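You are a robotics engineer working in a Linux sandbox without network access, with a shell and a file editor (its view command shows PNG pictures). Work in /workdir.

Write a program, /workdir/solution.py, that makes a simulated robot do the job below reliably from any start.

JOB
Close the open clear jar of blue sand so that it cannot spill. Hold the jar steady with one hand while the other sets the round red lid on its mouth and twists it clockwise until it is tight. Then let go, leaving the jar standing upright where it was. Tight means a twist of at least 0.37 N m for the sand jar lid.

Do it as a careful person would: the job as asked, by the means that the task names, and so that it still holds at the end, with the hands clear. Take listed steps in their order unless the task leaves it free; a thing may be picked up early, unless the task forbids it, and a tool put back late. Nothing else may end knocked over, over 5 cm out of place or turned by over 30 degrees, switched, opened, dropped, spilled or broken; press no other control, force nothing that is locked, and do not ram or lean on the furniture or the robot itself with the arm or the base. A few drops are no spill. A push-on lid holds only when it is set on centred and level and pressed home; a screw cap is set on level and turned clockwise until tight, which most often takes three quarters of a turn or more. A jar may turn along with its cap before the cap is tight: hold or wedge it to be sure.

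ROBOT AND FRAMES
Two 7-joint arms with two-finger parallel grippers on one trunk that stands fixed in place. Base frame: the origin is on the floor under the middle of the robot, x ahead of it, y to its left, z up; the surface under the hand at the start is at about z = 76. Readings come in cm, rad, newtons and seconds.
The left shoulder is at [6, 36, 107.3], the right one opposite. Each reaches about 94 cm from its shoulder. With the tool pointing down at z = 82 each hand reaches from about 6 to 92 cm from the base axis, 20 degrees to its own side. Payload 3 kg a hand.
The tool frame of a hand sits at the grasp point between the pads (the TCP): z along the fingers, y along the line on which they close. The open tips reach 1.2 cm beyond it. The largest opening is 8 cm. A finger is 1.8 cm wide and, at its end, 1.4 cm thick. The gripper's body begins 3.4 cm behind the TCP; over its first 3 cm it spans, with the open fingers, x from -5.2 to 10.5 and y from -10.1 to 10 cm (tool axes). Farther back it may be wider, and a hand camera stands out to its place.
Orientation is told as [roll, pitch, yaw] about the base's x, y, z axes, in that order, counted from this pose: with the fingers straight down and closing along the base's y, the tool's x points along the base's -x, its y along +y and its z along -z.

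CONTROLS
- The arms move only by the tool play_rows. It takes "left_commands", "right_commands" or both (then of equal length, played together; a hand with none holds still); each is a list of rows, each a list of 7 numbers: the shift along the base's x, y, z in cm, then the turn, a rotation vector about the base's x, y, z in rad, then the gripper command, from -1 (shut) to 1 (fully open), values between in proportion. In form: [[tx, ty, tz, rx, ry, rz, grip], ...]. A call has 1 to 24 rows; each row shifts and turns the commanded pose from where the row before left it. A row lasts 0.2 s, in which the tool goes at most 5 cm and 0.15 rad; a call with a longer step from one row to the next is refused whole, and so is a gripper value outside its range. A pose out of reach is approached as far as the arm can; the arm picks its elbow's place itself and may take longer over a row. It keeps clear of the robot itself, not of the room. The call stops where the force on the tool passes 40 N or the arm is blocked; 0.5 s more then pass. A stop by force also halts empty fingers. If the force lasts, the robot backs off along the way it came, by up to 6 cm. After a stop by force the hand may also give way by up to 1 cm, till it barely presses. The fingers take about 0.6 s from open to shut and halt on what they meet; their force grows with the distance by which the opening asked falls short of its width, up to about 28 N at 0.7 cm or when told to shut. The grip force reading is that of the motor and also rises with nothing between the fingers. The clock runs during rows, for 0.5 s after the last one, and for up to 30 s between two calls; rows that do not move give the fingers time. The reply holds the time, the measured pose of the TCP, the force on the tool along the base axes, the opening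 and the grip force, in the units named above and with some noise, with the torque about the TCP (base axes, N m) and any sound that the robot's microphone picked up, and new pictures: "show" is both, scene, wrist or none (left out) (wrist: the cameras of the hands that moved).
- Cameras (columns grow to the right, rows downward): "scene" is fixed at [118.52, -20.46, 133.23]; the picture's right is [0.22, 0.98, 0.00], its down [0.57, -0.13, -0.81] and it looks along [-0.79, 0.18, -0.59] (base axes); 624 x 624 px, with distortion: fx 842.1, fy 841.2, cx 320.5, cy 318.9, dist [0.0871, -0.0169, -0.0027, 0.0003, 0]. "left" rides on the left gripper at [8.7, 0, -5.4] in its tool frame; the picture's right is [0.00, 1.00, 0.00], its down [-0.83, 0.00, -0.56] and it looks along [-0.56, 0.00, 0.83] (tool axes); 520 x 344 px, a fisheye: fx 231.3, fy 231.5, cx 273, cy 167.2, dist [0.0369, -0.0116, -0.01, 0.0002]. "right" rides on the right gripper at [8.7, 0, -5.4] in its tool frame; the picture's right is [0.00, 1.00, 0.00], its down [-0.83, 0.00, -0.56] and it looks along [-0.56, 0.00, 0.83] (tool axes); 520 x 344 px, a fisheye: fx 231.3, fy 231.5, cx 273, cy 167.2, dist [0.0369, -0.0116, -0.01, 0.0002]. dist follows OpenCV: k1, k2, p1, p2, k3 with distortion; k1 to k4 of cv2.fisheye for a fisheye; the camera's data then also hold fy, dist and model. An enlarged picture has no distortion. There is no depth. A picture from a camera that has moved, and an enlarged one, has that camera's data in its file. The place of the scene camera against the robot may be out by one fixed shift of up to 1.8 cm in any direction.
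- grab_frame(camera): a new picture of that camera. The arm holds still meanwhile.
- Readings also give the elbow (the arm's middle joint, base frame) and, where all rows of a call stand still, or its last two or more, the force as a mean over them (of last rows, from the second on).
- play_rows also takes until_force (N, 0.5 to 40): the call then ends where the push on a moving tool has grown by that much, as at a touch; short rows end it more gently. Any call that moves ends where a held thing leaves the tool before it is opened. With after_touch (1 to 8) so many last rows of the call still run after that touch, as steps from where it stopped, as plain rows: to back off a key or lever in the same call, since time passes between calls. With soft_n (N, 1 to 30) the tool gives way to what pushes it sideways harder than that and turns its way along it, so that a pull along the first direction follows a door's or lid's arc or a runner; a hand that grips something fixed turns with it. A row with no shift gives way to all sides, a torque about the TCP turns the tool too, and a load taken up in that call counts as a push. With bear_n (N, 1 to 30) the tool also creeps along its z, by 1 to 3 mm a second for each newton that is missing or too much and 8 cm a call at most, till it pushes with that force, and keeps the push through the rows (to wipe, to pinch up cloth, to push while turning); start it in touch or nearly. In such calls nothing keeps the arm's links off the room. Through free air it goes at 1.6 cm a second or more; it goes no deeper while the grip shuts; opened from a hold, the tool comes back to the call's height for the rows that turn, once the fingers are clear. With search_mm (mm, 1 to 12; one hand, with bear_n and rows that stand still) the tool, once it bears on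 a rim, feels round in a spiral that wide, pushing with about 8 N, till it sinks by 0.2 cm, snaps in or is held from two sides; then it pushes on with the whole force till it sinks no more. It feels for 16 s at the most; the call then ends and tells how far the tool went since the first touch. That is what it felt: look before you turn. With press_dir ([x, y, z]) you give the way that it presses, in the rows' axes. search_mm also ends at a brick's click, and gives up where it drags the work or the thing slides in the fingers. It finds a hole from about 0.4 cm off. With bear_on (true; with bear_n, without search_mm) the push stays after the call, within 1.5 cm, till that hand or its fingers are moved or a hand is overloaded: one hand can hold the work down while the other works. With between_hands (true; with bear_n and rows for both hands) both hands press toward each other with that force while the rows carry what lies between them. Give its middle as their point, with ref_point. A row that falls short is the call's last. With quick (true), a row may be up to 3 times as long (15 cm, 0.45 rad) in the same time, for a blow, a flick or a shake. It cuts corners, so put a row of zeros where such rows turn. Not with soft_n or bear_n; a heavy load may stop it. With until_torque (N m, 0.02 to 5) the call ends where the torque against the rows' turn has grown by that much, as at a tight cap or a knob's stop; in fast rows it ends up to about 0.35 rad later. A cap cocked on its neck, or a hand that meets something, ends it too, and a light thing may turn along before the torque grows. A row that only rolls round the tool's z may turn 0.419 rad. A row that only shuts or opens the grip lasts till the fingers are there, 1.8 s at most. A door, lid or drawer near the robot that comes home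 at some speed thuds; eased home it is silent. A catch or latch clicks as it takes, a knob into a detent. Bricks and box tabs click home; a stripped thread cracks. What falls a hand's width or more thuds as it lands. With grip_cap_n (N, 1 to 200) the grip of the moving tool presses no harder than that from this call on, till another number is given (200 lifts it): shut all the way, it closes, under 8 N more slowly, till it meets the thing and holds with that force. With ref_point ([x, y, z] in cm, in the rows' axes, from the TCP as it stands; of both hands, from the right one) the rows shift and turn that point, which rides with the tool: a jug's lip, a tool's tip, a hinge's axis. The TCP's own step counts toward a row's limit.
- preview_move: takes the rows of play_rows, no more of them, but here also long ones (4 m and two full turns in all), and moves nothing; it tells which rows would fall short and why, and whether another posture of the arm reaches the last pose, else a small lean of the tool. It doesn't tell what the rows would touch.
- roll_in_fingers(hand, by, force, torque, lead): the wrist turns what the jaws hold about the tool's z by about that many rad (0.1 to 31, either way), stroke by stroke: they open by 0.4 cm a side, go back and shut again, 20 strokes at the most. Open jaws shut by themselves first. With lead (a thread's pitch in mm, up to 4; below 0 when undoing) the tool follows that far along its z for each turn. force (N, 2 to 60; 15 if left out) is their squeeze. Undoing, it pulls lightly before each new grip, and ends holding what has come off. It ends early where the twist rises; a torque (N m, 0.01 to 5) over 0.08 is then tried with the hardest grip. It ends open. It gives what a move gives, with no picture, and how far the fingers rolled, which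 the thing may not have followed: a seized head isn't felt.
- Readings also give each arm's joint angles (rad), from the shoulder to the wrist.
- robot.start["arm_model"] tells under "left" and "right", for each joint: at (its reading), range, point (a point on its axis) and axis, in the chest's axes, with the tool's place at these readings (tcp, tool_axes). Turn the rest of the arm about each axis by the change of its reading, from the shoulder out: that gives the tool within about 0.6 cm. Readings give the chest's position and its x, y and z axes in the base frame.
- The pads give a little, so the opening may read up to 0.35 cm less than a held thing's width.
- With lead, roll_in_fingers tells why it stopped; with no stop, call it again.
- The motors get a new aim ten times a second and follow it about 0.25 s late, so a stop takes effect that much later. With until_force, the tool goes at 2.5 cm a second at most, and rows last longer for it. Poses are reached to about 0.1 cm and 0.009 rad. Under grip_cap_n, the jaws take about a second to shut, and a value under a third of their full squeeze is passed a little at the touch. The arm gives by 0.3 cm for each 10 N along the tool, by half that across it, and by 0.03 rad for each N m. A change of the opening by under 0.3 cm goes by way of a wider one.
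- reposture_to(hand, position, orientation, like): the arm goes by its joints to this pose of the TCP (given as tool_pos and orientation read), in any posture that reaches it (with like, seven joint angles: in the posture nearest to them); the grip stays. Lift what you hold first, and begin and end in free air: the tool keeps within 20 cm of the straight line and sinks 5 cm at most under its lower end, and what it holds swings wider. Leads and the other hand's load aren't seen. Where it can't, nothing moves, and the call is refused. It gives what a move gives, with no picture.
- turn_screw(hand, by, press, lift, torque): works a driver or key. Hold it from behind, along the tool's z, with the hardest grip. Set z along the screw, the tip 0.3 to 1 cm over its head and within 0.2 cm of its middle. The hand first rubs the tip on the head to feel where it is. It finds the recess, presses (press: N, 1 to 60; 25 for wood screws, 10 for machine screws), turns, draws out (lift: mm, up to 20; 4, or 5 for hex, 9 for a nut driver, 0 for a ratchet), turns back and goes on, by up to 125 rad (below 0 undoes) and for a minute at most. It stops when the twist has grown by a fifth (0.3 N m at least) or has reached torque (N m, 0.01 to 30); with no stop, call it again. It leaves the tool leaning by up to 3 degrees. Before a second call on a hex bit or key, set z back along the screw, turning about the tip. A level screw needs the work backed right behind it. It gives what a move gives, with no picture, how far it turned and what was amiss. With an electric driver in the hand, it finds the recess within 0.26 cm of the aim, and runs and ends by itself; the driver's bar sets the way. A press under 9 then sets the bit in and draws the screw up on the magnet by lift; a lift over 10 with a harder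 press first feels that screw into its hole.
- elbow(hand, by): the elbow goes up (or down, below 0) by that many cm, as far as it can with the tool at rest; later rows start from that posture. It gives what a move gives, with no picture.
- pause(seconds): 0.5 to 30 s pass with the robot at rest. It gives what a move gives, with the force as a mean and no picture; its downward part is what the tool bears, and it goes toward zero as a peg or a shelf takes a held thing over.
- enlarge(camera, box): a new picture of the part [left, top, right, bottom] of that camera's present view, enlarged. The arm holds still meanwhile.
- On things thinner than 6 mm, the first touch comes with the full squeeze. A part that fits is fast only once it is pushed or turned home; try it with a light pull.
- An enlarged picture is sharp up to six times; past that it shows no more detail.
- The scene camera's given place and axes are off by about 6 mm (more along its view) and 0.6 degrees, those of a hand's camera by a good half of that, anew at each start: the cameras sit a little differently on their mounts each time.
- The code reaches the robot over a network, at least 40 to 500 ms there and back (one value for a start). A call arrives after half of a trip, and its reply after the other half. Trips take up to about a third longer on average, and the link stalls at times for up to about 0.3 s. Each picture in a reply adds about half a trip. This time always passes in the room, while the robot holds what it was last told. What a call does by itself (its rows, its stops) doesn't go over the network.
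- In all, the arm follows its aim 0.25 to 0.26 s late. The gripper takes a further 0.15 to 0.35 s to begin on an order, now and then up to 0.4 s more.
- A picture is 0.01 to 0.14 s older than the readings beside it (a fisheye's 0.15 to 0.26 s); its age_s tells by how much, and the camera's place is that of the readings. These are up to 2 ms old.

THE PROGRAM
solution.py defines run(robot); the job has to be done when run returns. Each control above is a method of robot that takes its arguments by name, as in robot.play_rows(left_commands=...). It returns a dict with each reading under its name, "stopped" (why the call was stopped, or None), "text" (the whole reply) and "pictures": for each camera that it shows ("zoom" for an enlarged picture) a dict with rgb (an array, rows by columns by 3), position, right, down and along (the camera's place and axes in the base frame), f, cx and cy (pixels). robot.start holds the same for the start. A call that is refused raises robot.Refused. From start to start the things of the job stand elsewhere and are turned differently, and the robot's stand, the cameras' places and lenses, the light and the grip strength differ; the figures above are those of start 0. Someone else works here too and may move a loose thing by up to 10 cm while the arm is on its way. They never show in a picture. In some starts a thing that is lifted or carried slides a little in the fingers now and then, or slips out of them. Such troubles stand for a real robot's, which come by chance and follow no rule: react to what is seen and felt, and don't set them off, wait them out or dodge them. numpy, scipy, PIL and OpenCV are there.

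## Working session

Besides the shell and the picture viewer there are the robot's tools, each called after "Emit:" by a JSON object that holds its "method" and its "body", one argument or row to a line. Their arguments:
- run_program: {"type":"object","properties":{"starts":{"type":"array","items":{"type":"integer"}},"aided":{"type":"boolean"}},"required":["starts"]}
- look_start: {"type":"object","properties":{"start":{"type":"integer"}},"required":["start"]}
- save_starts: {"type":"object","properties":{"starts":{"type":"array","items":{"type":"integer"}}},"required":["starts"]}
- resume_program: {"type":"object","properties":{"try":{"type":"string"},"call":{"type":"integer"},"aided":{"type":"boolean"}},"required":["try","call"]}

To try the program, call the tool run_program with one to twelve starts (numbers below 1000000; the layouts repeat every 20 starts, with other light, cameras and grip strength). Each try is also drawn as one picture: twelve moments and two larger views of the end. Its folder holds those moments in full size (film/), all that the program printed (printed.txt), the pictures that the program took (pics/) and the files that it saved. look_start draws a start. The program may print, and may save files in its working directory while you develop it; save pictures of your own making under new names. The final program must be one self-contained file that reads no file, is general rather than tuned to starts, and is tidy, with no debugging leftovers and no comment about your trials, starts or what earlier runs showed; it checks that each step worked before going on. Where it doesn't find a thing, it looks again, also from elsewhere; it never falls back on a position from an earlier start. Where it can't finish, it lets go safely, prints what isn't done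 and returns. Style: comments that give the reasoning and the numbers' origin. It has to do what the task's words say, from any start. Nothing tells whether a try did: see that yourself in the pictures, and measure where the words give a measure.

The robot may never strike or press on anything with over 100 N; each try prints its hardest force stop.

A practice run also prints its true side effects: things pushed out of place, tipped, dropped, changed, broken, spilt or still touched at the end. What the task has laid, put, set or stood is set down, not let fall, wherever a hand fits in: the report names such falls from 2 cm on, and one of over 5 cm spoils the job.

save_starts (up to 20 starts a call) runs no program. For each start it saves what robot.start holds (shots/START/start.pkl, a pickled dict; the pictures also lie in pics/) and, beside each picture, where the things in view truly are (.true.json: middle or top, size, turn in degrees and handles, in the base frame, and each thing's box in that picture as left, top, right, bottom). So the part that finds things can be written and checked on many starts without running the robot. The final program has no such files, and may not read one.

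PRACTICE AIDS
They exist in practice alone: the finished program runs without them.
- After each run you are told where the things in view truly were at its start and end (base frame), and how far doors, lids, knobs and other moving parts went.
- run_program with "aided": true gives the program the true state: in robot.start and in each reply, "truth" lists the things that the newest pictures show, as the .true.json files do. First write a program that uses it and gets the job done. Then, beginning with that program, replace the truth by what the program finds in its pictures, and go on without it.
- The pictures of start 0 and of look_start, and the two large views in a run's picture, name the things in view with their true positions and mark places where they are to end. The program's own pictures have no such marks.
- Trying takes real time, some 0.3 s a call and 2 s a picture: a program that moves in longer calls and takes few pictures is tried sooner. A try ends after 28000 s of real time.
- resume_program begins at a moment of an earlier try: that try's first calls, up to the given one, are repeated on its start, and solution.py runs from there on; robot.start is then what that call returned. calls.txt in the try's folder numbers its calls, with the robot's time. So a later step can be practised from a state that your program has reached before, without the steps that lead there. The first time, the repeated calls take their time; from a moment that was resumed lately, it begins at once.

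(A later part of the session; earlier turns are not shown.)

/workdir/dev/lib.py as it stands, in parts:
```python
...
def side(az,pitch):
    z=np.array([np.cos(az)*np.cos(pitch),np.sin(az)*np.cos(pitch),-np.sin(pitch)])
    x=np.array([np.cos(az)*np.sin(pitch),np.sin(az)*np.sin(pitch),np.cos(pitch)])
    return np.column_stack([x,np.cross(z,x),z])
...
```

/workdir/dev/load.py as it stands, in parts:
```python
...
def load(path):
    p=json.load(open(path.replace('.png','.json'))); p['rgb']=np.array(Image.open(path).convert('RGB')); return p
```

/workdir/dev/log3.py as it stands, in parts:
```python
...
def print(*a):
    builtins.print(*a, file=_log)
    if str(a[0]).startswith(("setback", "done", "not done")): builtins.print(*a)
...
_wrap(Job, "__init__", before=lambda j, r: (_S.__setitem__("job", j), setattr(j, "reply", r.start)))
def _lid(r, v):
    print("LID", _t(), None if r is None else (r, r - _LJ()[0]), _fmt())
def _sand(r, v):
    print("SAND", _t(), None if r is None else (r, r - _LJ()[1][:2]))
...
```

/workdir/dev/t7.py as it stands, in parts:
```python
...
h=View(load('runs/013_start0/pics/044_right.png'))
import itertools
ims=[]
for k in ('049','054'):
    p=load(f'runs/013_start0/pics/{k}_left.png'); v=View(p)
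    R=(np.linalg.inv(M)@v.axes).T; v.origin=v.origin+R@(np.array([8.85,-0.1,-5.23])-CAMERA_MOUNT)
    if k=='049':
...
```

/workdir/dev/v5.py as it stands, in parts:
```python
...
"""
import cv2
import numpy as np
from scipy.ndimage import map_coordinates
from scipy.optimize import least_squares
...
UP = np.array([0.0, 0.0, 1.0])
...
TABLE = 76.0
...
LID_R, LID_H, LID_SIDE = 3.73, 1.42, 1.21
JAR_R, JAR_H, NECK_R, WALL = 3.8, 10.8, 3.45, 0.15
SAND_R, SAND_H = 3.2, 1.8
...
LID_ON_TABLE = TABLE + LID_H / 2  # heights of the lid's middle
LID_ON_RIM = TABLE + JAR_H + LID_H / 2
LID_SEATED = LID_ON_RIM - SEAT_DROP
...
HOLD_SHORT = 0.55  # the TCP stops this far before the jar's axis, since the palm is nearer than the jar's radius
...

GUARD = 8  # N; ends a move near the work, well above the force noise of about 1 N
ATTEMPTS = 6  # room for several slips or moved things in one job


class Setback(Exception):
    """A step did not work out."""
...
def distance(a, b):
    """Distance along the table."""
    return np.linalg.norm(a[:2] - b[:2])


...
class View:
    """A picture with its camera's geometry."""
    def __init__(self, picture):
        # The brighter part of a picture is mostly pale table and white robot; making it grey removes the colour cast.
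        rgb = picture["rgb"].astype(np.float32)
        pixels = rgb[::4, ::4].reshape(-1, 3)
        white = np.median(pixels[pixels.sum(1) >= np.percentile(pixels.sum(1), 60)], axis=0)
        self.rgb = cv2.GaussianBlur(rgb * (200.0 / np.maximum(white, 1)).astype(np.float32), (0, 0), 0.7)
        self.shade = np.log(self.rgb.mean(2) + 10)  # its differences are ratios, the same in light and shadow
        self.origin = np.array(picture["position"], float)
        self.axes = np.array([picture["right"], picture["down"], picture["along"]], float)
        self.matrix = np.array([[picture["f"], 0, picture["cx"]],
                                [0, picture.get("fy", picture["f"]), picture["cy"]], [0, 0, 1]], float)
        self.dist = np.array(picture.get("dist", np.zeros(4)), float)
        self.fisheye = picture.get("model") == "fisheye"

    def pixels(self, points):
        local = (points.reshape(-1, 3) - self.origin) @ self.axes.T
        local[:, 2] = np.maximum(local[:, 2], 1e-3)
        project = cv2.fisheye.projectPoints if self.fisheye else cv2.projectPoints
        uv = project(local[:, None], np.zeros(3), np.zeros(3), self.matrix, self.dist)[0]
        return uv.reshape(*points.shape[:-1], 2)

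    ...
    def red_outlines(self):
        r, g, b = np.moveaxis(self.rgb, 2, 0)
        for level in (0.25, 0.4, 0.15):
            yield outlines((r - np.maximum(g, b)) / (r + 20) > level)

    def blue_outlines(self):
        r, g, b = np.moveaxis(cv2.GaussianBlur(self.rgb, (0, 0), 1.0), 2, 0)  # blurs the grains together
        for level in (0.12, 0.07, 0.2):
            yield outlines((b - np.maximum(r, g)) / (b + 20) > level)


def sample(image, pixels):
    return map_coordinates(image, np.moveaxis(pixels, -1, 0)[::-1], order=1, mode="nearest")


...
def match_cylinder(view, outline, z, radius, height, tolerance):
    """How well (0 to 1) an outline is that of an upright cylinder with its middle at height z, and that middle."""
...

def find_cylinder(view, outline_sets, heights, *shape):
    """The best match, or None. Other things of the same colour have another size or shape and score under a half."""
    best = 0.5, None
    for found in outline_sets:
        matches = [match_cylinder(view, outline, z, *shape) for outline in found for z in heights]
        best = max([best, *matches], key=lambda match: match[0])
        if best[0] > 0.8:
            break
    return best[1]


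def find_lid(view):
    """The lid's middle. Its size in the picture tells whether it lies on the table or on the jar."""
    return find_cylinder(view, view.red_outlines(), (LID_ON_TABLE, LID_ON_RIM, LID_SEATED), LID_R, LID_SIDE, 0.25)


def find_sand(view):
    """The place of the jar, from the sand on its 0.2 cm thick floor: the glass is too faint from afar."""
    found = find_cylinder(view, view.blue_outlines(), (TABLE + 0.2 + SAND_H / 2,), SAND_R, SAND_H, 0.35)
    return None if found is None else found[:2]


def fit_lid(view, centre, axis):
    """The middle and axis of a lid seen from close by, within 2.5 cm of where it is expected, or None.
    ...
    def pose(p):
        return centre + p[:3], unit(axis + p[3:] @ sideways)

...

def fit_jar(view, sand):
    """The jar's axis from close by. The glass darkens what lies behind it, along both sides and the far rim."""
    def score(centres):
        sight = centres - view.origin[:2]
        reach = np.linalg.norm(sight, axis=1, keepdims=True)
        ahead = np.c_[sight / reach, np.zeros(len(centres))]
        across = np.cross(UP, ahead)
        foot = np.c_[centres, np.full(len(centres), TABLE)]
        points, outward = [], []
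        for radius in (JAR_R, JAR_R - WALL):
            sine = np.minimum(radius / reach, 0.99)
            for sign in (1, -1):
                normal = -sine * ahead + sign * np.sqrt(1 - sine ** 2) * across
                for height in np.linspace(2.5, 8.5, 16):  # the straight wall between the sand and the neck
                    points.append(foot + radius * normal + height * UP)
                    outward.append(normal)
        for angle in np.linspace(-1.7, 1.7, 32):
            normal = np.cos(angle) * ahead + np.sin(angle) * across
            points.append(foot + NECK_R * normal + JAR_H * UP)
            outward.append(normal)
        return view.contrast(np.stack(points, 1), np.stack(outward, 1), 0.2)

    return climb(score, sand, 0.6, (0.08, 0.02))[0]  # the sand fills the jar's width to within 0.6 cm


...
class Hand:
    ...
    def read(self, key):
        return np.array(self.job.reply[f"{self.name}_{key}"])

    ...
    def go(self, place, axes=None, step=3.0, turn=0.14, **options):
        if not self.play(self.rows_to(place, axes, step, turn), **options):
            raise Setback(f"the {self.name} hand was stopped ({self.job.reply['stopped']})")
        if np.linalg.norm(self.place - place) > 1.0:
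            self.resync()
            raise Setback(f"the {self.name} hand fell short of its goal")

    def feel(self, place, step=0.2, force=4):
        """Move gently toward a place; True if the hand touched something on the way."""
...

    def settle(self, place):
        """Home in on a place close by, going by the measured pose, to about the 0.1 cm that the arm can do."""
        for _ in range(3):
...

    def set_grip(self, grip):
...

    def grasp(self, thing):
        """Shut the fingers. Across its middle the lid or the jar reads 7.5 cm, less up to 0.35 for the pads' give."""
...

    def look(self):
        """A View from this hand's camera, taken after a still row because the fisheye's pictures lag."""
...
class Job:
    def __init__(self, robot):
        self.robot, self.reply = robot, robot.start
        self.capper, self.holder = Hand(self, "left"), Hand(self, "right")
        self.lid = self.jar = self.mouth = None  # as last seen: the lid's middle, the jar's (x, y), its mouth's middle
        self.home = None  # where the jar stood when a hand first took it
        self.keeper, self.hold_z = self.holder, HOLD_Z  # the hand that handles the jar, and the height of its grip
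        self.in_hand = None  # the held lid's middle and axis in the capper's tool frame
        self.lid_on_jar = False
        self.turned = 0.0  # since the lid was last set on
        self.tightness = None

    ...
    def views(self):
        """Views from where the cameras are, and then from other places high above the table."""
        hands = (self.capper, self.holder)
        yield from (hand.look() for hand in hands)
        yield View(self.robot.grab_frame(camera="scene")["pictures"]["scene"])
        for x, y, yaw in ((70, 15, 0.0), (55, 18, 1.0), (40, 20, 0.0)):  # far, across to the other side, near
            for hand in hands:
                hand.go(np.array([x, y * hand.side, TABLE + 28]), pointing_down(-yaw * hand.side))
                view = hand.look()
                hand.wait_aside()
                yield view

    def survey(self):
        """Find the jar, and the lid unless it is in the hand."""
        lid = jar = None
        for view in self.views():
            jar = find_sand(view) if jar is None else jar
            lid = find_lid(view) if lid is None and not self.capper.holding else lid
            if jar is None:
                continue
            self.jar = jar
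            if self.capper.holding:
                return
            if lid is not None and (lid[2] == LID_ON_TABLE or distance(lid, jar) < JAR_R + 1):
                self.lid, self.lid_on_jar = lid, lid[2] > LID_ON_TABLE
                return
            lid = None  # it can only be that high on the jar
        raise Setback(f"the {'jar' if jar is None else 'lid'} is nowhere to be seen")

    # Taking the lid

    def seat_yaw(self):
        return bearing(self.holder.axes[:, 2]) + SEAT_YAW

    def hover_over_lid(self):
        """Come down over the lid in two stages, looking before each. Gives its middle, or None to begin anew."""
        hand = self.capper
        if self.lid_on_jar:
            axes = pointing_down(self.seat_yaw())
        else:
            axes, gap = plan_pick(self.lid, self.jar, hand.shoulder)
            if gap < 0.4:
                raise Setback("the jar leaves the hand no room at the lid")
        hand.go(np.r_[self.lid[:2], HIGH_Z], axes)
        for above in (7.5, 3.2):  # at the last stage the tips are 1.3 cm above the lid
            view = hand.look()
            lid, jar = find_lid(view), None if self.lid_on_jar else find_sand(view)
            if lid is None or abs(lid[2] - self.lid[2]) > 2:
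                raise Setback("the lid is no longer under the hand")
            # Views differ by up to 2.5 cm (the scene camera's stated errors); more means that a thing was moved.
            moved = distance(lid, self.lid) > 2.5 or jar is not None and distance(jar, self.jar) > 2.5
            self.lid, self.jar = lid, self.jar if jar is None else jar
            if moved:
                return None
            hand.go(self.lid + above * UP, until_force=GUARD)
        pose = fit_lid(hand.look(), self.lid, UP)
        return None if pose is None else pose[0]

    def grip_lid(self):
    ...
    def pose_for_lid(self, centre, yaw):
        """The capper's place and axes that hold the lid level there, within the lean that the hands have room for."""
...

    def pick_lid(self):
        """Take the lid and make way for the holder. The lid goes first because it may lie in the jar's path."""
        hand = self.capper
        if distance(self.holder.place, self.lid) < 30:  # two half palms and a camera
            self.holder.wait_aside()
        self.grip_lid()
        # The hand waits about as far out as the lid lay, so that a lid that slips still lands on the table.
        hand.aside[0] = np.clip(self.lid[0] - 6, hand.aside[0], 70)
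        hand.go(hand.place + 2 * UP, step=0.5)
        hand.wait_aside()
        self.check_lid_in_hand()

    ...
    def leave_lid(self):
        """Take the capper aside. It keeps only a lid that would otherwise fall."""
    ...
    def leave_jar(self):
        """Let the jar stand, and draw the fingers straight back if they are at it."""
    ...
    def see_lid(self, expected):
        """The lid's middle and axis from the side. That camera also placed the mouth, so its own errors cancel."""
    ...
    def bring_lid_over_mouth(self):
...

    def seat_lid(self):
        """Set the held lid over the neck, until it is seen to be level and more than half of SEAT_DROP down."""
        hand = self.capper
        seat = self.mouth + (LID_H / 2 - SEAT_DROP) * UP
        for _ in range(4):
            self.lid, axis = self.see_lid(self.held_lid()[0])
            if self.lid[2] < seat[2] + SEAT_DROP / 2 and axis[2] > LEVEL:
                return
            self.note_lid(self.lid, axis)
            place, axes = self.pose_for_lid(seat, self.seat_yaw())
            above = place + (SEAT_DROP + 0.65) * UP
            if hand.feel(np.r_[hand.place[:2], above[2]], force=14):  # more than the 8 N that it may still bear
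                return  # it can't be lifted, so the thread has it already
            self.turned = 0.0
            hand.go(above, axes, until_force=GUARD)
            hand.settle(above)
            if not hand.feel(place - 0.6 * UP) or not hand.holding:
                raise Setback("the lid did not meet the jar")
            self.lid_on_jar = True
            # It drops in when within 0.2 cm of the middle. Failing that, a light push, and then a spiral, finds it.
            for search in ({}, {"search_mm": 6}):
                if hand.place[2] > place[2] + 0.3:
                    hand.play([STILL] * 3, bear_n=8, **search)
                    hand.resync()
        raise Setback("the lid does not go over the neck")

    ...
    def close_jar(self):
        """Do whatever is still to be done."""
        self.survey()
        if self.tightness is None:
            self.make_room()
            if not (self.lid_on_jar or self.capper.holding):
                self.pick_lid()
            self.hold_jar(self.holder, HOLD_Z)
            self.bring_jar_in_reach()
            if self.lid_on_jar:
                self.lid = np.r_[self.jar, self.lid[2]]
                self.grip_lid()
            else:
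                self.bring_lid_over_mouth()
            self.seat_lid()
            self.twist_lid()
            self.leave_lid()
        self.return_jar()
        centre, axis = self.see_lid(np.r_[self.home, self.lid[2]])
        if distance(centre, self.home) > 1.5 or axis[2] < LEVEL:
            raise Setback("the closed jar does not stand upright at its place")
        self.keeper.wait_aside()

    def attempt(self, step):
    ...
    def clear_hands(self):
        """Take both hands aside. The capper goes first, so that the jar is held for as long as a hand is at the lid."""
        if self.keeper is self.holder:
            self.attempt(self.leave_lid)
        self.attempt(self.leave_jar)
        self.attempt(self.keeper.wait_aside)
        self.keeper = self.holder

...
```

```bash
cd /workdir && cat dev/mont.py; python3 - <<'E'
from PIL import Image
import glob
fs=['runs/018_start44/pics/%s.png'%n for n in ('065_left','067_left','070_left','072_left','078_left')]+['runs/018_start49/pics/'+f.split('/')[-1] for f in sorted(glob.glob('runs/018_start49/pics/*left.png'))[2:6]]+['runs/018_start53/pics/213_right.png','runs/018_start53/pics/242_right.png','runs/018_start44/pics/104_right.png']
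W=Image.new('RGB',(520*3,344*4))
for i,f in enumerate(fs): W.paste(Image.open(f),(520*(i%3),344*(i//3)))
W.save('dev/m1.png'); print(fs)
E
```

```text
import sys
from PIL import Image, ImageDraw
# usage: mont.py cols scale files...
cols=int(sys.argv[1]); k=float(sys.argv[2]); ims=[Image.open(f).convert('RGB') for f in sys.argv[3:]]
w=int(max(i.width for i in ims)*k); h=int(max(i.height for i in ims)*k)
M=Image.new('RGB',(w*cols,h*((len(ims)+cols-1)//cols)))
for n,(i,f) in enumerate(zip(ims,sys.argv[3:])):
    i=i.resize((int(i.width*k),int(i.height*k)),Image.LANCZOS); ImageDraw.Draw(i).text((2,2),'/'.join(f.split('/')[-3:]),fill=(255,255,0))
    M.paste(i,((n%cols)*w,(n//cols)*h))
M.save('/workdir/dev/v.png')
['runs/018_start44/pics/065_left.png', 'runs/018_start44/pics/067_left.png', 'runs/018_start44/pics/070_left.png', 'runs/018_start44/pics/072_left.png', 'runs/018_start44/pics/078_left.png', 'runs/018_start49/pics/003_left.png', 'runs/018_start49/pics/006_left.png', 'runs/018_start49/pics/008_left.png', 'runs/018_start49/pics/015_left.png', 'runs/018_start53/pics/213_right.png', 'runs/018_start53/pics/242_right.png', 'runs/018_start44/pics/104_right.png']
```

View /workdir/dev/m1.png

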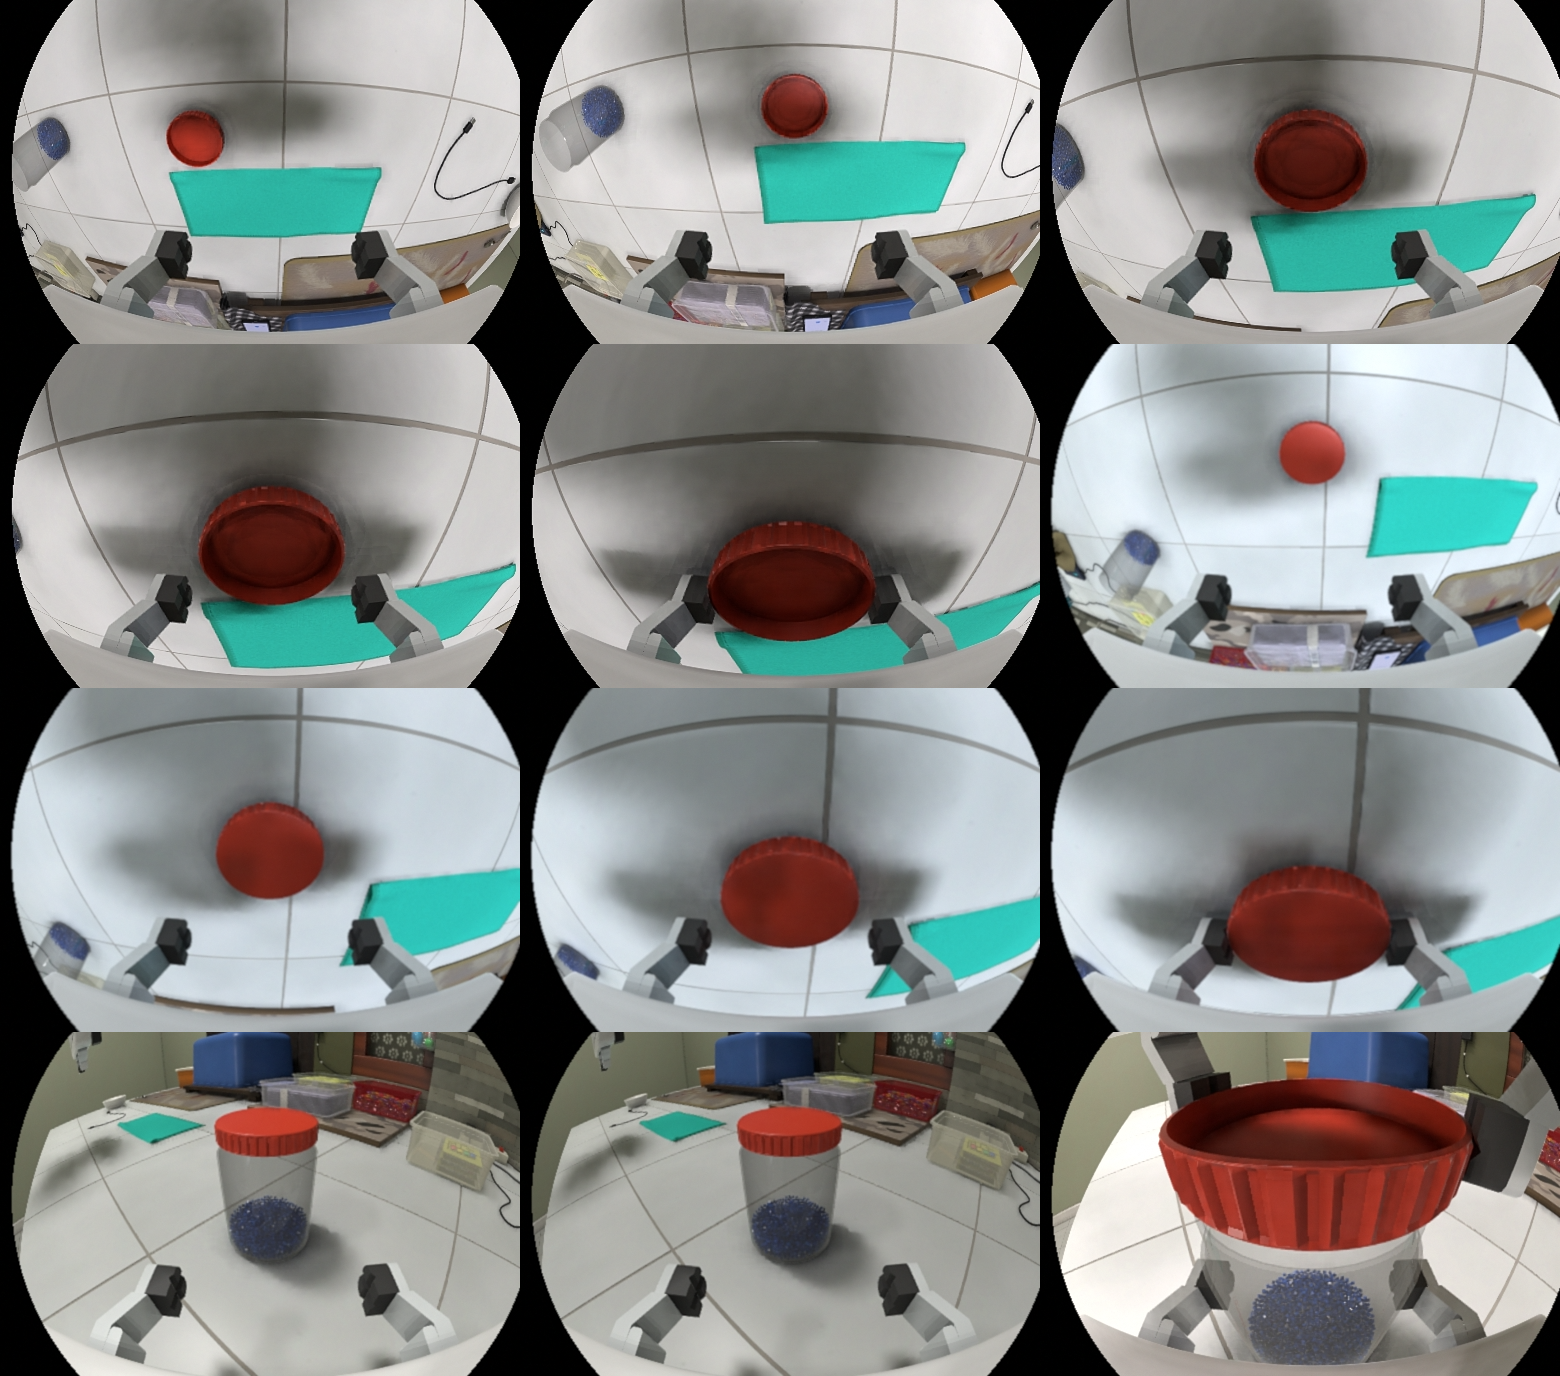

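```bash
cd /workdir && grep -B22 "^setback: the lid is not to be" runs/018_start53/log.txt | sed -E 's/ q=\[[^]]*\]//; s/ M=\[[^]]*\]//; s/ +/ /g' | cut -c1-140; grep -m2 -E "MOUTH" runs/018_start53/log.txt | cut -c1-150; cat > dev/t13.py <<'E'
import sys,pickle; sys.path.insert(0,'dev')
from v5 import *; from load import load
np.set_printoptions(precision=2,suppress=True)
F=pickle.load(open('runs/018_start53/fits.pkl','rb'))
for k,n in((-2,'213'),(-1,'242')):
    o,ax,a,L=F[k]; v=View(load(f'runs/018_start53/pics/{n}_right.png')); v.origin=o
    print(a,L,fit_lid(v,*a),fit_lid(v,L,UP),find_lid(v),[[len(o) for o in f] for f in v.red_outlines()])
E
python3 dev/t13.py
```

```text
JAR t=289 [ 67.52 -14.67] [-0.08 0.03] L[67.6, -14.7, 86.4]y22t0 J[67.6, -14.7, 81.4]y149t0
 . t=291.5 r p=[ 63.41 -19.71 83.17] F=[0.5 0.3 0.2] oM=0.0 w=8.0 g=0.0 
 . t=292.4 r p=[ 63.4 -19.72 83.18] F=[0.09 0.07 0.17] oM=0.03 w=8.0 g=0.2 
SAND t=292 (array([ 67.51, -14.61]), array([-0.09, 0.09]))
JAR t=292 [ 67.51 -14.75] [-0.09 -0.05] L[67.6, -14.7, 86.4]y22t0 J[67.6, -14.7, 81.4]y149t0
 . t=293.5 r p=[ 63.29 -19.79 83.17] F=[ 0.8 -0.1 0.1] oM=0.01 w=8.0 g=0.1 
 . t=294.6 r p=[ 63.53 -19.6 83.25] F=[0.2 0.3 0.3] oM=0.01 w=8.0 g=0.1 
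 . t=297.8 r p=[ 67.25 -15.04 83.36] F=[-0.1 0.1 0.6] oM=0.02 w=8.0 g=0.1 
== grip_jar t=298
 . t=299.1 r p=[ 67.26 -15.05 83.38] F=[ 0.33 -0.13 0.02] oM=0.03 w=7.49 g=24.0 
 . t=300.0 r p=[ 67.26 -15.05 83.38] F=[-0.06 0.06 -0.1 ] oM=-0.01 w=7.45 g=23.5 
MOUTH t=300 [ 67.25 -15.08 87.4 ] [-0.35 -0.48 0.6 ] inhand [ 3.97 0.03 -0.02] L[67.6, -14.6, 86.4]y22t0 J[67.6, -14.6, 81.4]y149t0
== carry_jar t=300 [ 70.84 -22.94]
 . t=301.7 r p=[ 67.25 -14.97 83.88] F=[ 0.6 0.2 -1.6] oM=-0.01 w=7.45 g=24.2 
 . t=304.2 r p=[ 70.79 -22.77 84. ] F=[ 0.5 1. -1.3] oM=0.0 w=7.45 g=24.1 
 . t=306.2 r p=[ 70.84 -22.65 83.41] F=[ 0.6 0.2 -1. ] oM=-0.01 w=7.45 g=23.9 stopped in row 6 (right hand): the force on the tool changed b
 . t=307.4 r p=[ 70.74 -22.7 83.4 ] F=[-0.05 0.2 0.01] oM=-0.03 w=8.0 g=0.0 
 . t=308.5 r p=[ 70.85 -22.81 83.26] F=[ 1.1 -1. 0.3] oM=-0.02 w=8.0 g=0.0 
== leave_jar t=308
 . t=311.4 r p=[ 62.96 -30.38 83.32] F=[-0.1 -0.2 -0.7] oM=-0.01 w=8.0 g=0.0 
 . t=312.3 r p=[ 62.96 -30.36 83.29] F=[ 0.4 -0.04 0.12] oM=-0.03 w=8.0 g=0.1 
FIT t=312 None L[71.2, -22.3, 86.4]y14t0 J[71.2, -22.3, 81.4]y141t0
setback: the lid is not to be seen at the jar's mouth
MOUTH t=91 [ 70.84 -22.94  86.8 ] [-0.06 -0.04 -0.  ] inhand [5.34 0.05 0.36] L[64.0, 27.8, 91.0]y-107t0 J[70.9, -22.9, 81.4]y140t0
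MOUTH t=134 [ 69.03 -17.53  86.83] [-0.07 -0.03  0.02] inhand [5.41 0.01 0.65] L[64.0, 27.9, 91.1]y-107t0 J[69.1, -17.5, 81.4]y140t0
(array([ 70.84, -22.94,  76.71]), array([0., 0., 1.])) [ 71.2 -22.3  86.4] None (array([ 71.19, -22.15,  86.44]), array([-0.02, -0.01,  1.  ])) [ 70.67 -22.72  86.76] [[247, 179, 48, 226], [241, 206], [251, 56, 331]]
(array([ 70.84, -22.94,  86.76]), array([0., 0., 1.])) [ 70.7 -22.7  86.4] (array([ 70.67, -22.61,  86.48]), array([-0.02, -0.01,  1.  ])) (array([ 70.67, -22.61,  86.48]), array([-0.02, -0.01,  1.  ])) [ 70.2  -23.09  86.76] [[248, 48, 397], [244, 202], [252, 59, 326]]
```

```bash
cd /workdir && grep -A8 "^== survey" runs/018_start53/log.txt | grep -E "^(==|LID|SAND)" | cut -c1-170; grep -n "^== survey" runs/018_start53/log.txt; awk '$2>255 && $2<275' runs/018_start53/calls.txt | head -20; ls runs/018_start53/pics/*.png | tail -24 | xargs -n1 basename | tr '\n' ' '
```

```text
== survey t=0
SAND t=1 (array([ 70.53, -23.22]), array([-0.27, -0.42]))
LID t=1 (array([69.69,  4.88, 76.71]), array([-0.31, -0.12,  0.01])) L[70.0, 5.0, 76.7]y-90t0 J[70.8, -22.8, 81.4]y140t0
== make_room t=1
== pick_lid t=1
== grip_lid t=1
== hover_over_lid t=1
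== survey t=36
SAND t=37 (array([ 70.73, -23.51]), array([-0.07, -0.71]))
LID t=37 (array([61.96, 26.28, 76.71]), array([-0.24, -0.02,  0.01])) L[62.2, 26.3, 76.7]y-108t0 J[70.8, -22.8, 81.4]y140t0
== make_room t=37
== pick_lid t=37
== grip_lid t=37
== hover_over_lid t=37
== survey t=107
SAND t=108 (array([ 69.07, -18.23]), array([-0.03, -0.83]))
== make_room t=108
== hold_jar t=108
== approach_jar t=108
SAND t=113 (array([ 69.11, -17.5 ]), array([ 0.01, -0.1 ]))
== survey t=272
SAND t=272 (array([ 67.34, -14.77]), array([-0.26, -0.07]))
LID t=272 (array([ 76.27, -38.24,  76.71]), array([  8.67, -23.54,  -9.69])) L[67.6, -14.7, 86.4]y22t0 J[67.6, -14.7, 81.4]y149t0
== return_jar t=272
== clear_hands t=272
== leave_lid t=272
== leave_jar t=274
== survey t=323
SAND t=324 (array([ 70.86, -22.48]), array([-0.34, -0.18]))
LID t=324 None L[71.2, -22.3, 86.4]y14t0 J[71.2, -22.3, 81.4]y141t0
LID t=325 (array([ 70.61, -22.53,  86.76]), array([-0.59, -0.23,  0.36])) L[71.2, -22.3, 86.4]y14t0 J[71.2, -22.3, 81.4]y141t0
== return_jar t=325
== clear_hands t=325
== leave_lid t=325
3:== survey t=0
40:== survey t=36
108:== survey t=107
253:== survey t=272
307:== survey t=323
148 256.4 s play_rows
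149 257.8 s play_rows
150 259.7 s play_rows
151 261.0 s play_rows
152 262.0 s play_rows
153 265.1 s play_rows
154 267.2 s play_rows
155 271.6 s play_rows
156 272.5 s play_rows
157 273.8 s play_rows
158 274.7 s play_rows
098_left.png 102_right.png 108_right.png 113_right.png 125_right.png 136_right.png 148_right.png 159_right.png 170_right.png 177_right.png 188_left.png 193_right.png 195_right.png 197_right.png 199_right.png 205_right.png 213_right.png 218_left.png 219_right.png 224_right.png 226_right.png 228_right.png 230_right.png 242_right.png 
```

```bash
cd /workdir && python3 dev/mont.py 2 1.3 runs/018_start53/pics/188_left.png runs/018_start53/pics/218_left.png; cat > dev/t14.py <<'E'
import sys,pickle; sys.path.insert(0,'dev')
from v5 import *; from load import load
np.set_printoptions(precision=2,suppress=True)
for n in ('188_left','218_left','219_right'):
    v=View(load(f'runs/018_start53/pics/{n}.png'))
    for found in v.red_outlines():
        print(n,[(len(o),[round(float(match_cylinder(v,o,z,LID_R,LID_SIDE,.25)[0]),2) for z in (LID_ON_TABLE,LID_SEATED)]) for o in found])
E
python3 dev/t14.py
```

```text
188_left [(77, [0.0, 0.0]), (68, [0.4, 0.18])]
188_left [(62, [0.43, 0.18])]
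188_left [(85, [0.0, 0.0]), (33, [0.0, 0.17]), (71, [0.57, 0.17])]
218_left [(77, [0.0, 0.0])]
218_left []
218_left [(83, [0.0, 0.0]), (33, [0.0, 0.17])]
219_right [(131, [0.0, 0.19]), (44, [0.0, 0.36]), (140, [0.08, 1.0])]
219_right [(161, [0.0, 0.45]), (136, [0.08, 1.0])]
219_right [(135, [0.0, 0.17]), (55, [0.0, 0.36]), (144, [0.08, 1.0])]
```

View /workdir/dev/v.png

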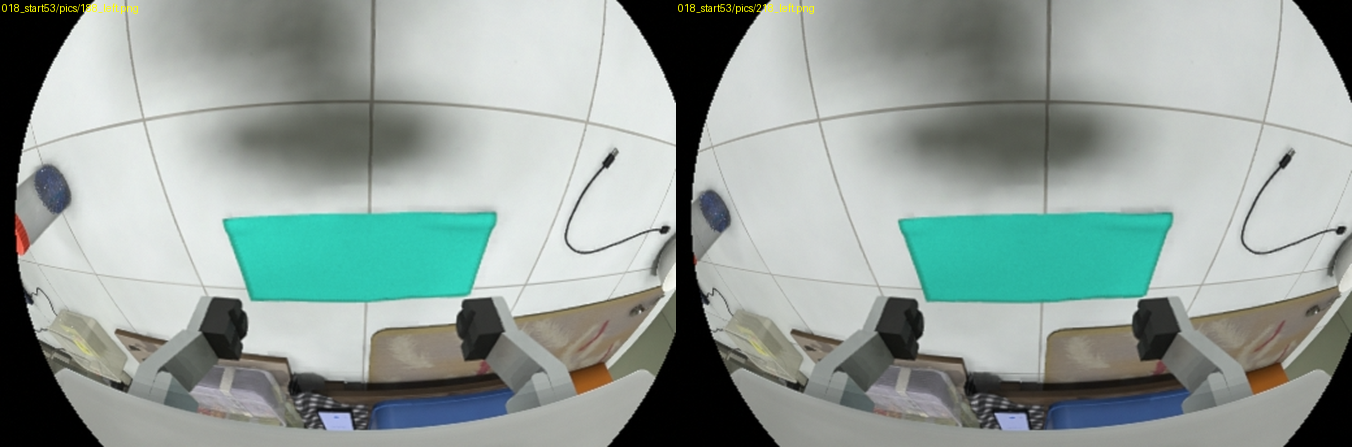

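```bash
cd /workdir && cat > dev/t15.py <<'E'
import sys,pickle,glob,json; sys.path.insert(0,'dev')
from v5 import *; from load import load
np.set_printoptions(precision=2,suppress=True,linewidth=200)
def best(view,sets,hs,*shape):
    b=0,None
    for found in sets:
        b=max([b,*[match_cylinder(view,o,z,*shape) for o in found for z in hs]],key=lambda m:m[0])
        if b[0]>0.8: break
    return b
for s in range(20):
    t=json.load(open(glob.glob(f'shots/{s}/pics/*scene*.true.json')[0])); t=t['things'] if isinstance(t,dict) else t
    T={x['name']:np.array(x['centre']) for x in t}
    out=[]
    for c in('left','right','scene'):
        v=View(load(glob.glob(f'shots/{s}/pics/*_{c}.png')[0]))
        a=best(v,v.red_outlines(),(LID_ON_TABLE,LID_ON_RIM,LID_SEATED),LID_R,LID_SIDE,.25); b=best(v,v.blue_outlines(),(TABLE+.2+SAND_H/2,),SAND_R,SAND_H,.35)
        e=lambda m,n:'  - ' if m[1] is None else f'{distance(m[1],T[n]):4.1f}'
        out.append(f"L {a[0]:.2f}/{e(a,'sand jar lid')} S {b[0]:.2f}/{e(b,'jar of blue sand')}")
    print(s,' | '.join(out))
E
python3 dev/t15.py
cat > dev/t16.py <<'E'
import sys,pickle,glob,json; sys.path.insert(0,'dev')
from v5 import *; from load import load
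def rough(view,centre):
    angles=np.linspace(0,2*np.pi,48,endpoint=False)
    ring=np.c_[np.cos(angles),np.sin(angles),np.zeros(48)]
    pts=centre+LID_SIDE/2*UP+np.arange(1.5,3.4,0.3)[:,None,None]*ring
    sh=sample(np.log(cv2.GaussianBlur(view.rgb[...,0],(0,0),1.0)+10),view.pixels(pts))
    return np.median(np.abs(np.diff(sh,axis=0)).max(0)), np.median(np.abs(np.diff(sh,2,axis=0)).max(0))
for d in sorted(glob.glob('runs/01[5-9]_*')+glob.glob('runs/02*')):
    try: F=pickle.load(open(d+'/fits.pkl','rb'))
    except Exception: continue
    J={f:json.load(open(f)) for f in glob.glob(d+'/pics/*left.json')}
    out=[]
    for o,ax,a,L in F:
        f=min(J,key=lambda f:np.linalg.norm(np.array(J[f]['position'])-o)+50*np.linalg.norm(np.array(J[f]['along'])-ax[2]))
        if np.linalg.norm(np.array(J[f]['position'])-o)>1 or o[2]-L[2]<7.5 or np.isnan(L[0]): continue
        v=View(load(f.replace('.json','.png'))); v.origin=o
        p=fit_lid(v,*a)
        if p is not None: out.append('%.3f/%.3f'%rough(v,p[0]))
    print(d[5:],*out)
E
python3 dev/t16.py
```

```text
0 L 1.00/ 0.1 S 1.00/ 0.2 | L 1.00/ 0.7 S 1.00/ 0.4 | L 0.90/ 3.7 S 0.67/ 3.2
1 L 1.00/ 0.5 S 1.00/ 0.2 | L 1.00/ 0.5 S 0.99/ 0.7 | L 1.00/ 2.7 S 1.00/ 1.6
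2 L 1.00/ 0.6 S 0.76/ 1.2 | L 1.00/ 0.4 S 1.00/ 0.4 | L 1.00/ 0.9 S 1.00/ 1.0
3 L 1.00/ 0.5 S 1.00/ 0.6 | L 1.00/ 0.2 S 1.00/ 0.1 | L 1.00/ 1.6 S 1.00/ 1.5
4 L 1.00/ 0.3 S 1.00/ 0.6 | L 1.00/ 0.3 S 1.00/ 0.1 | L 1.00/ 0.7 S 1.00/ 0.9
5 L 1.00/ 0.6 S 1.00/ 1.0 | L 1.00/ 0.9 S 1.00/ 0.8 | L 1.00/ 1.9 S 1.00/ 2.0
6 L 1.00/ 0.2 S 1.00/ 0.4 | L 1.00/ 0.7 S 1.00/ 0.8 | L 1.00/ 2.3 S 1.00/ 1.8
7 L 1.00/ 0.6 S 0.85/ 0.8 | L 1.00/ 0.1 S 1.00/ 0.3 | L 0.96/ 1.5 S 1.00/ 1.2
8 L 1.00/ 0.5 S 1.00/ 0.7 | L 1.00/ 0.2 S 1.00/ 0.1 | L 1.00/ 2.4 S 1.00/ 2.0
9 L 1.00/ 0.3 S 1.00/ 0.6 | L 1.00/ 1.1 S 1.00/ 0.3 | L 1.00/ 2.0 S 1.00/ 1.4
10 L 1.00/ 0.2 S 1.00/ 0.3 | L 1.00/ 1.2 S 0.43/ 1.2 | L 0.85/ 1.0 S 1.00/ 0.8
11 L 1.00/ 0.2 S 1.00/ 0.2 | L 1.00/ 0.1 S 1.00/ 0.3 | L 1.00/ 3.2 S 1.00/ 2.7
12 L 1.00/ 0.4 S 1.00/ 0.5 | L 1.00/ 0.6 S 1.00/ 0.6 | L 0.99/ 1.5 S 1.00/ 1.2
13 L 1.00/ 0.1 S 1.00/ 0.2 | L 1.00/ 0.8 S 0.99/ 0.5 | L 1.00/ 1.5 S 1.00/ 1.2
14 L 1.00/ 0.7 S 1.00/ 1.0 | L 1.00/ 0.8 S 0.88/ 1.1 | L 1.00/ 1.0 S 1.00/ 0.8
15 L 1.00/ 0.6 S 1.00/ 0.8 | L 1.00/ 0.1 S 1.00/ 0.3 | L 1.00/ 0.9 S 1.00/ 0.7
16 L 1.00/ 0.4 S 1.00/ 0.7 | L 1.00/ 0.4 S 1.00/ 0.2 | L 1.00/ 0.3 S 1.00/ 0.6
17 L 1.00/ 0.6 S 1.00/ 0.7 | L 1.00/ 0.4 S 1.00/ 0.6 | L 1.00/ 1.2 S 1.00/ 0.7
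18 L 1.00/ 0.6 S 0.60/ 1.2 | L 1.00/ 0.5 S 1.00/ 0.8 | L 1.00/ 1.7 S 1.00/ 1.9
19 L 1.00/ 0.2 S 1.00/ 0.2 | L 1.00/ 0.7 S 1.00/ 1.0 | L 1.00/ 1.7 S 1.00/ 1.5
016_start21 0.039/0.022
016_start23 0.037/0.023 0.054/0.026
016_start24 0.032/0.021 0.032/0.023 0.032/0.023
016_start25 0.037/0.024 0.030/0.027
016_start26 0.040/0.021
016_start27 0.034/0.018
016_start28 0.032/0.021 0.030/0.023
016_start31 0.036/0.025
016_start33 0.036/0.025
016_start34 0.042/0.023
016_start35 0.027/0.024
016_start37 0.024/0.017
018_start43 0.015/0.013 0.029/0.024 0.018/0.016 0.024/0.022 0.022/0.016 0.015/0.012 0.024/0.028 0.020/0.019 0.020/0.019
018_start44 0.035/0.024 0.250/0.263 0.315/0.393 0.321/0.381 0.336/0.336
018_start46 0.042/0.020 0.029/0.015
018_start47 0.028/0.017 0.022/0.019 0.023/0.019
018_start48 0.038/0.023
018_start49 0.033/0.019
018_start50 0.033/0.025
018_start52 0.031/0.017
018_start53 0.040/0.023 0.020/0.022
018_start54 0.036/0.020
018_start56 0.047/0.022
018_start59 0.041/0.017
```

```bash
cd /workdir && cp dev/v5.py dev/v6.py && python3 - <<'E'
s=open('dev/v6.py').read()
def rep(a,b):
    global s
    assert s.count(a)==1,(s.count(a),a)
    s=s.replace(a,b)
rep('''"""
import cv2
''','''"""
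import itertools

import cv2
''')
rep('''GUARD = 8  # N; ends a move near the work, well above the force noise of about 1 N
ATTEMPTS = 6  # room for several slips or moved things in one job
''','''# How well an outline matches a thing's shape and size, from 0 to 1. A thing in full view scores about 1, and another
# thing of its colour less than a half. In between lies a thing that is partly hidden.
CLEAR_MATCH, WEAK_MATCH = 0.8, 0.5

GUARD = 8  # N; ends a move near the work, well above the force noise of about 1 N
ATTEMPTS = 12  # enough even for a lid that slips out of every second grip
''')
rep('''def find_cylinder(view, outline_sets, heights, *shape):
    """The best match, or None. Other things of the same colour have another size or shape and score under a half."""
    best = 0.5, None
''','''def find_cylinder(view, outline_sets, least, heights, *shape):
    """The middle of the best match, or None if none scores above least."""
    best = least, None
''')
rep("        if best[0] > 0.8:\n","        if best[0] > CLEAR_MATCH:\n")
rep('''def find_lid(view):
    """The lid's middle. Its size in the picture tells whether it lies on the table or on the jar."""
    return find_cylinder(view, view.red_outlines(), (LID_ON_TABLE, LID_ON_RIM, LID_SEATED), LID_R, LID_SIDE, 0.25)
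''','''def find_lid(view, least=WEAK_MATCH):
    """The lid's middle. Its size in the picture tells whether it lies on the table or on the jar."""
    heights = LID_ON_TABLE, LID_ON_RIM, LID_SEATED
    return find_cylinder(view, view.red_outlines(), least, heights, LID_R, LID_SIDE, 0.25)
''')
rep("def find_sand(view):","def find_sand(view, least=WEAK_MATCH):")
rep("view.blue_outlines(), (TABLE","view.blue_outlines(), least, (TABLE")
rep('''def fit_jar(view, sand):''','''def lies_upside_down(view, centre):
    """Whether the lid, seen from close above, shows its hollow side.

    Along the spokes of its smooth top the shade bends by about 2 %, and across its inner wall by about 30 %.
    """
    angles = np.linspace(0, 2 * np.pi, 48, endpoint=False)
    ring = np.c_[np.cos(angles), np.sin(angles), np.zeros(48)]
    spokes = centre + LID_SIDE / 2 * UP + np.arange(1.5, 3.4, 0.3)[:, None, None] * ring
    shade = sample(np.log(cv2.GaussianBlur(view.rgb[..., 0], (0, 0), 1.0) + 10), view.pixels(spokes))
    return np.median(np.abs(np.diff(shade, 2, axis=0)).max(0)) > 0.09


def fit_jar(view, sand):''')
rep('''        self.lid_on_jar = False
        self.turned''','''        self.lid_on_jar = self.upside_down = False
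        self.turned''')
a=s.index('    def survey(self):'); b=s.index('    # Taking the lid')
s=s[:a]+'''    def survey(self):
        """Find the jar, and the lid unless it is in the hand. A weak match counts only if no view has a clear one."""
        lid = jar = None
        for least, views in zip((CLEAR_MATCH, WEAK_MATCH), itertools.tee(self.views())):
            for view in views:
                jar = find_sand(view, least) if jar is None else jar
                lid = find_lid(view, least) if lid is None and not self.capper.holding else lid
                if jar is None:
                    continue
                self.jar = jar
                if self.capper.holding:
                    return
                if lid is not None and (lid[2] == LID_ON_TABLE or distance(lid, jar) < JAR_R + 1):
                    self.lid, self.lid_on_jar = lid, lid[2] > LID_ON_TABLE
                    return
                lid = None  # it can only be that high on the jar
        raise Setback(f"the {'jar' if jar is None else 'lid'} is nowhere to be seen")

'''+s[b:]
rep('''            # Views differ by up to 2.5 cm (the scene camera's stated errors); more means that a thing was moved.
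''','''            # A hand's camera places a far thing to about 1 cm. If one is off by much more, the plan no longer holds.
''')
rep('''        pose = fit_lid(hand.look(), self.lid, UP)
        return None if pose is None else pose[0]
''','''        view = hand.look()
        if (pose := fit_lid(view, self.lid, UP)) is None:
            return None
        self.upside_down = lies_upside_down(view, pose[0])
        return pose[0]
''')
rep('''        # The hand waits about as far out as the lid lay, so that a lid that slips still lands on the table.
        hand.aside[0] = np.clip(self.lid[0] - 6, hand.aside[0], 70)
''','''        # The hand waits about as far out as the lid lay, so that a lid that slips still lands on the table, and a
        # palm's width (20 cm) to the left of the jar and of the middle, where the holder will work.
        hand.aside = np.array([np.clip(self.lid[0] - 6, hand.aside[0], 70), max(self.jar[1], 0) + 20])
''')
rep('''    def seat_lid(self):''','''    def turn_lid_over(self):
        """Lay the held lid on the rim, where the holder takes it from the side and rolls it by half a turn."""
        hand, on_rim = self.holder, self.mouth + LID_H / 2 * UP
        place, axes = self.pose_for_lid(on_rim, self.seat_yaw())
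        self.capper.go(place + 0.8 * UP, axes, until_force=GUARD)
        self.capper.feel(place - 0.6 * UP)
        self.lid_on_jar = True
        self.leave_lid()
        lid = self.see_lid(on_rim)[0]
        self.leave_jar()
        axes = hand.axes
        ahead = np.r_[axes[:2, 2], 0]
        hand.go(lid - 6.5 * ahead)
        hand.settle(lid - 6.5 * ahead)
        hand.go(lid - HOLD_SHORT * ahead, step=0.5, until_force=GUARD)
        hand.grasp("lid")
        # 5 cm up, the rolling lid clears the rim. The camera ends below the fingers, so the hand keeps 1 cm from the
        # jar's axis. The roll stays just under half a turn, so that the short way back is the way that it came.
        raised = lid - ahead + 5 * UP
        try:
            hand.go(raised, step=1)
            hand.go(raised, Rotation.from_rotvec(3.1 * axes[:, 2]).as_matrix() @ axes)
            hand.feel(lid - ahead + 0.2 * UP)
        finally:
            hand.set_grip(1.0)
            hand.go(hand.place - 8 * ahead, step=1)
            hand.go(raised - 8 * ahead)
            hand.go(raised - 8 * ahead, axes)

    def seat_lid(self):''')
rep('''                self.bring_lid_over_mouth()
            self.seat_lid()
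''','''                self.bring_lid_over_mouth()
            if self.upside_down:
                self.turn_lid_over()
                raise Setback("the lid lay upside down and had to be turned over")
            self.seat_lid()
''')
rep('''        if self.keeper is self.holder:
            self.attempt(self.leave_lid)
''','''        if self.keeper is self.holder and not self.attempt(self.leave_lid):
            self.attempt(self.leave_lid)  # the lid may have slipped on the way
''')
open('dev/v6.py','w').write(s)
E
awk 'length>120{print FILENAME": "FNR": "length}' dev/v6.py
sed -i 's/def _lid(r, v):/def _lid(r, v, *a):/; s/def _sand(r, v):/def _sand(r, v, *a):/' dev/log3.py
cat > dev/f1.py <<'E'
FAULTS = {3: ("drop", 4.5, 92), 4: ("drop", 4.5, 92), 5: ("drop", 5.5, 92), 6: ("drop", 6.5, 92), 7: ("drop", 3.7, 92), 15: ("drop", 4.0, 92), 17: ("drop", 5, 92), 9: ("drop", 3.0, 92)}
E
cat dev/v6.py dev/log3.py dev/f1.py dev/faults.py > solution.py; python3 -c "import ast;ast.parse(open('solution.py').read())"
```

```text
(no output)
```

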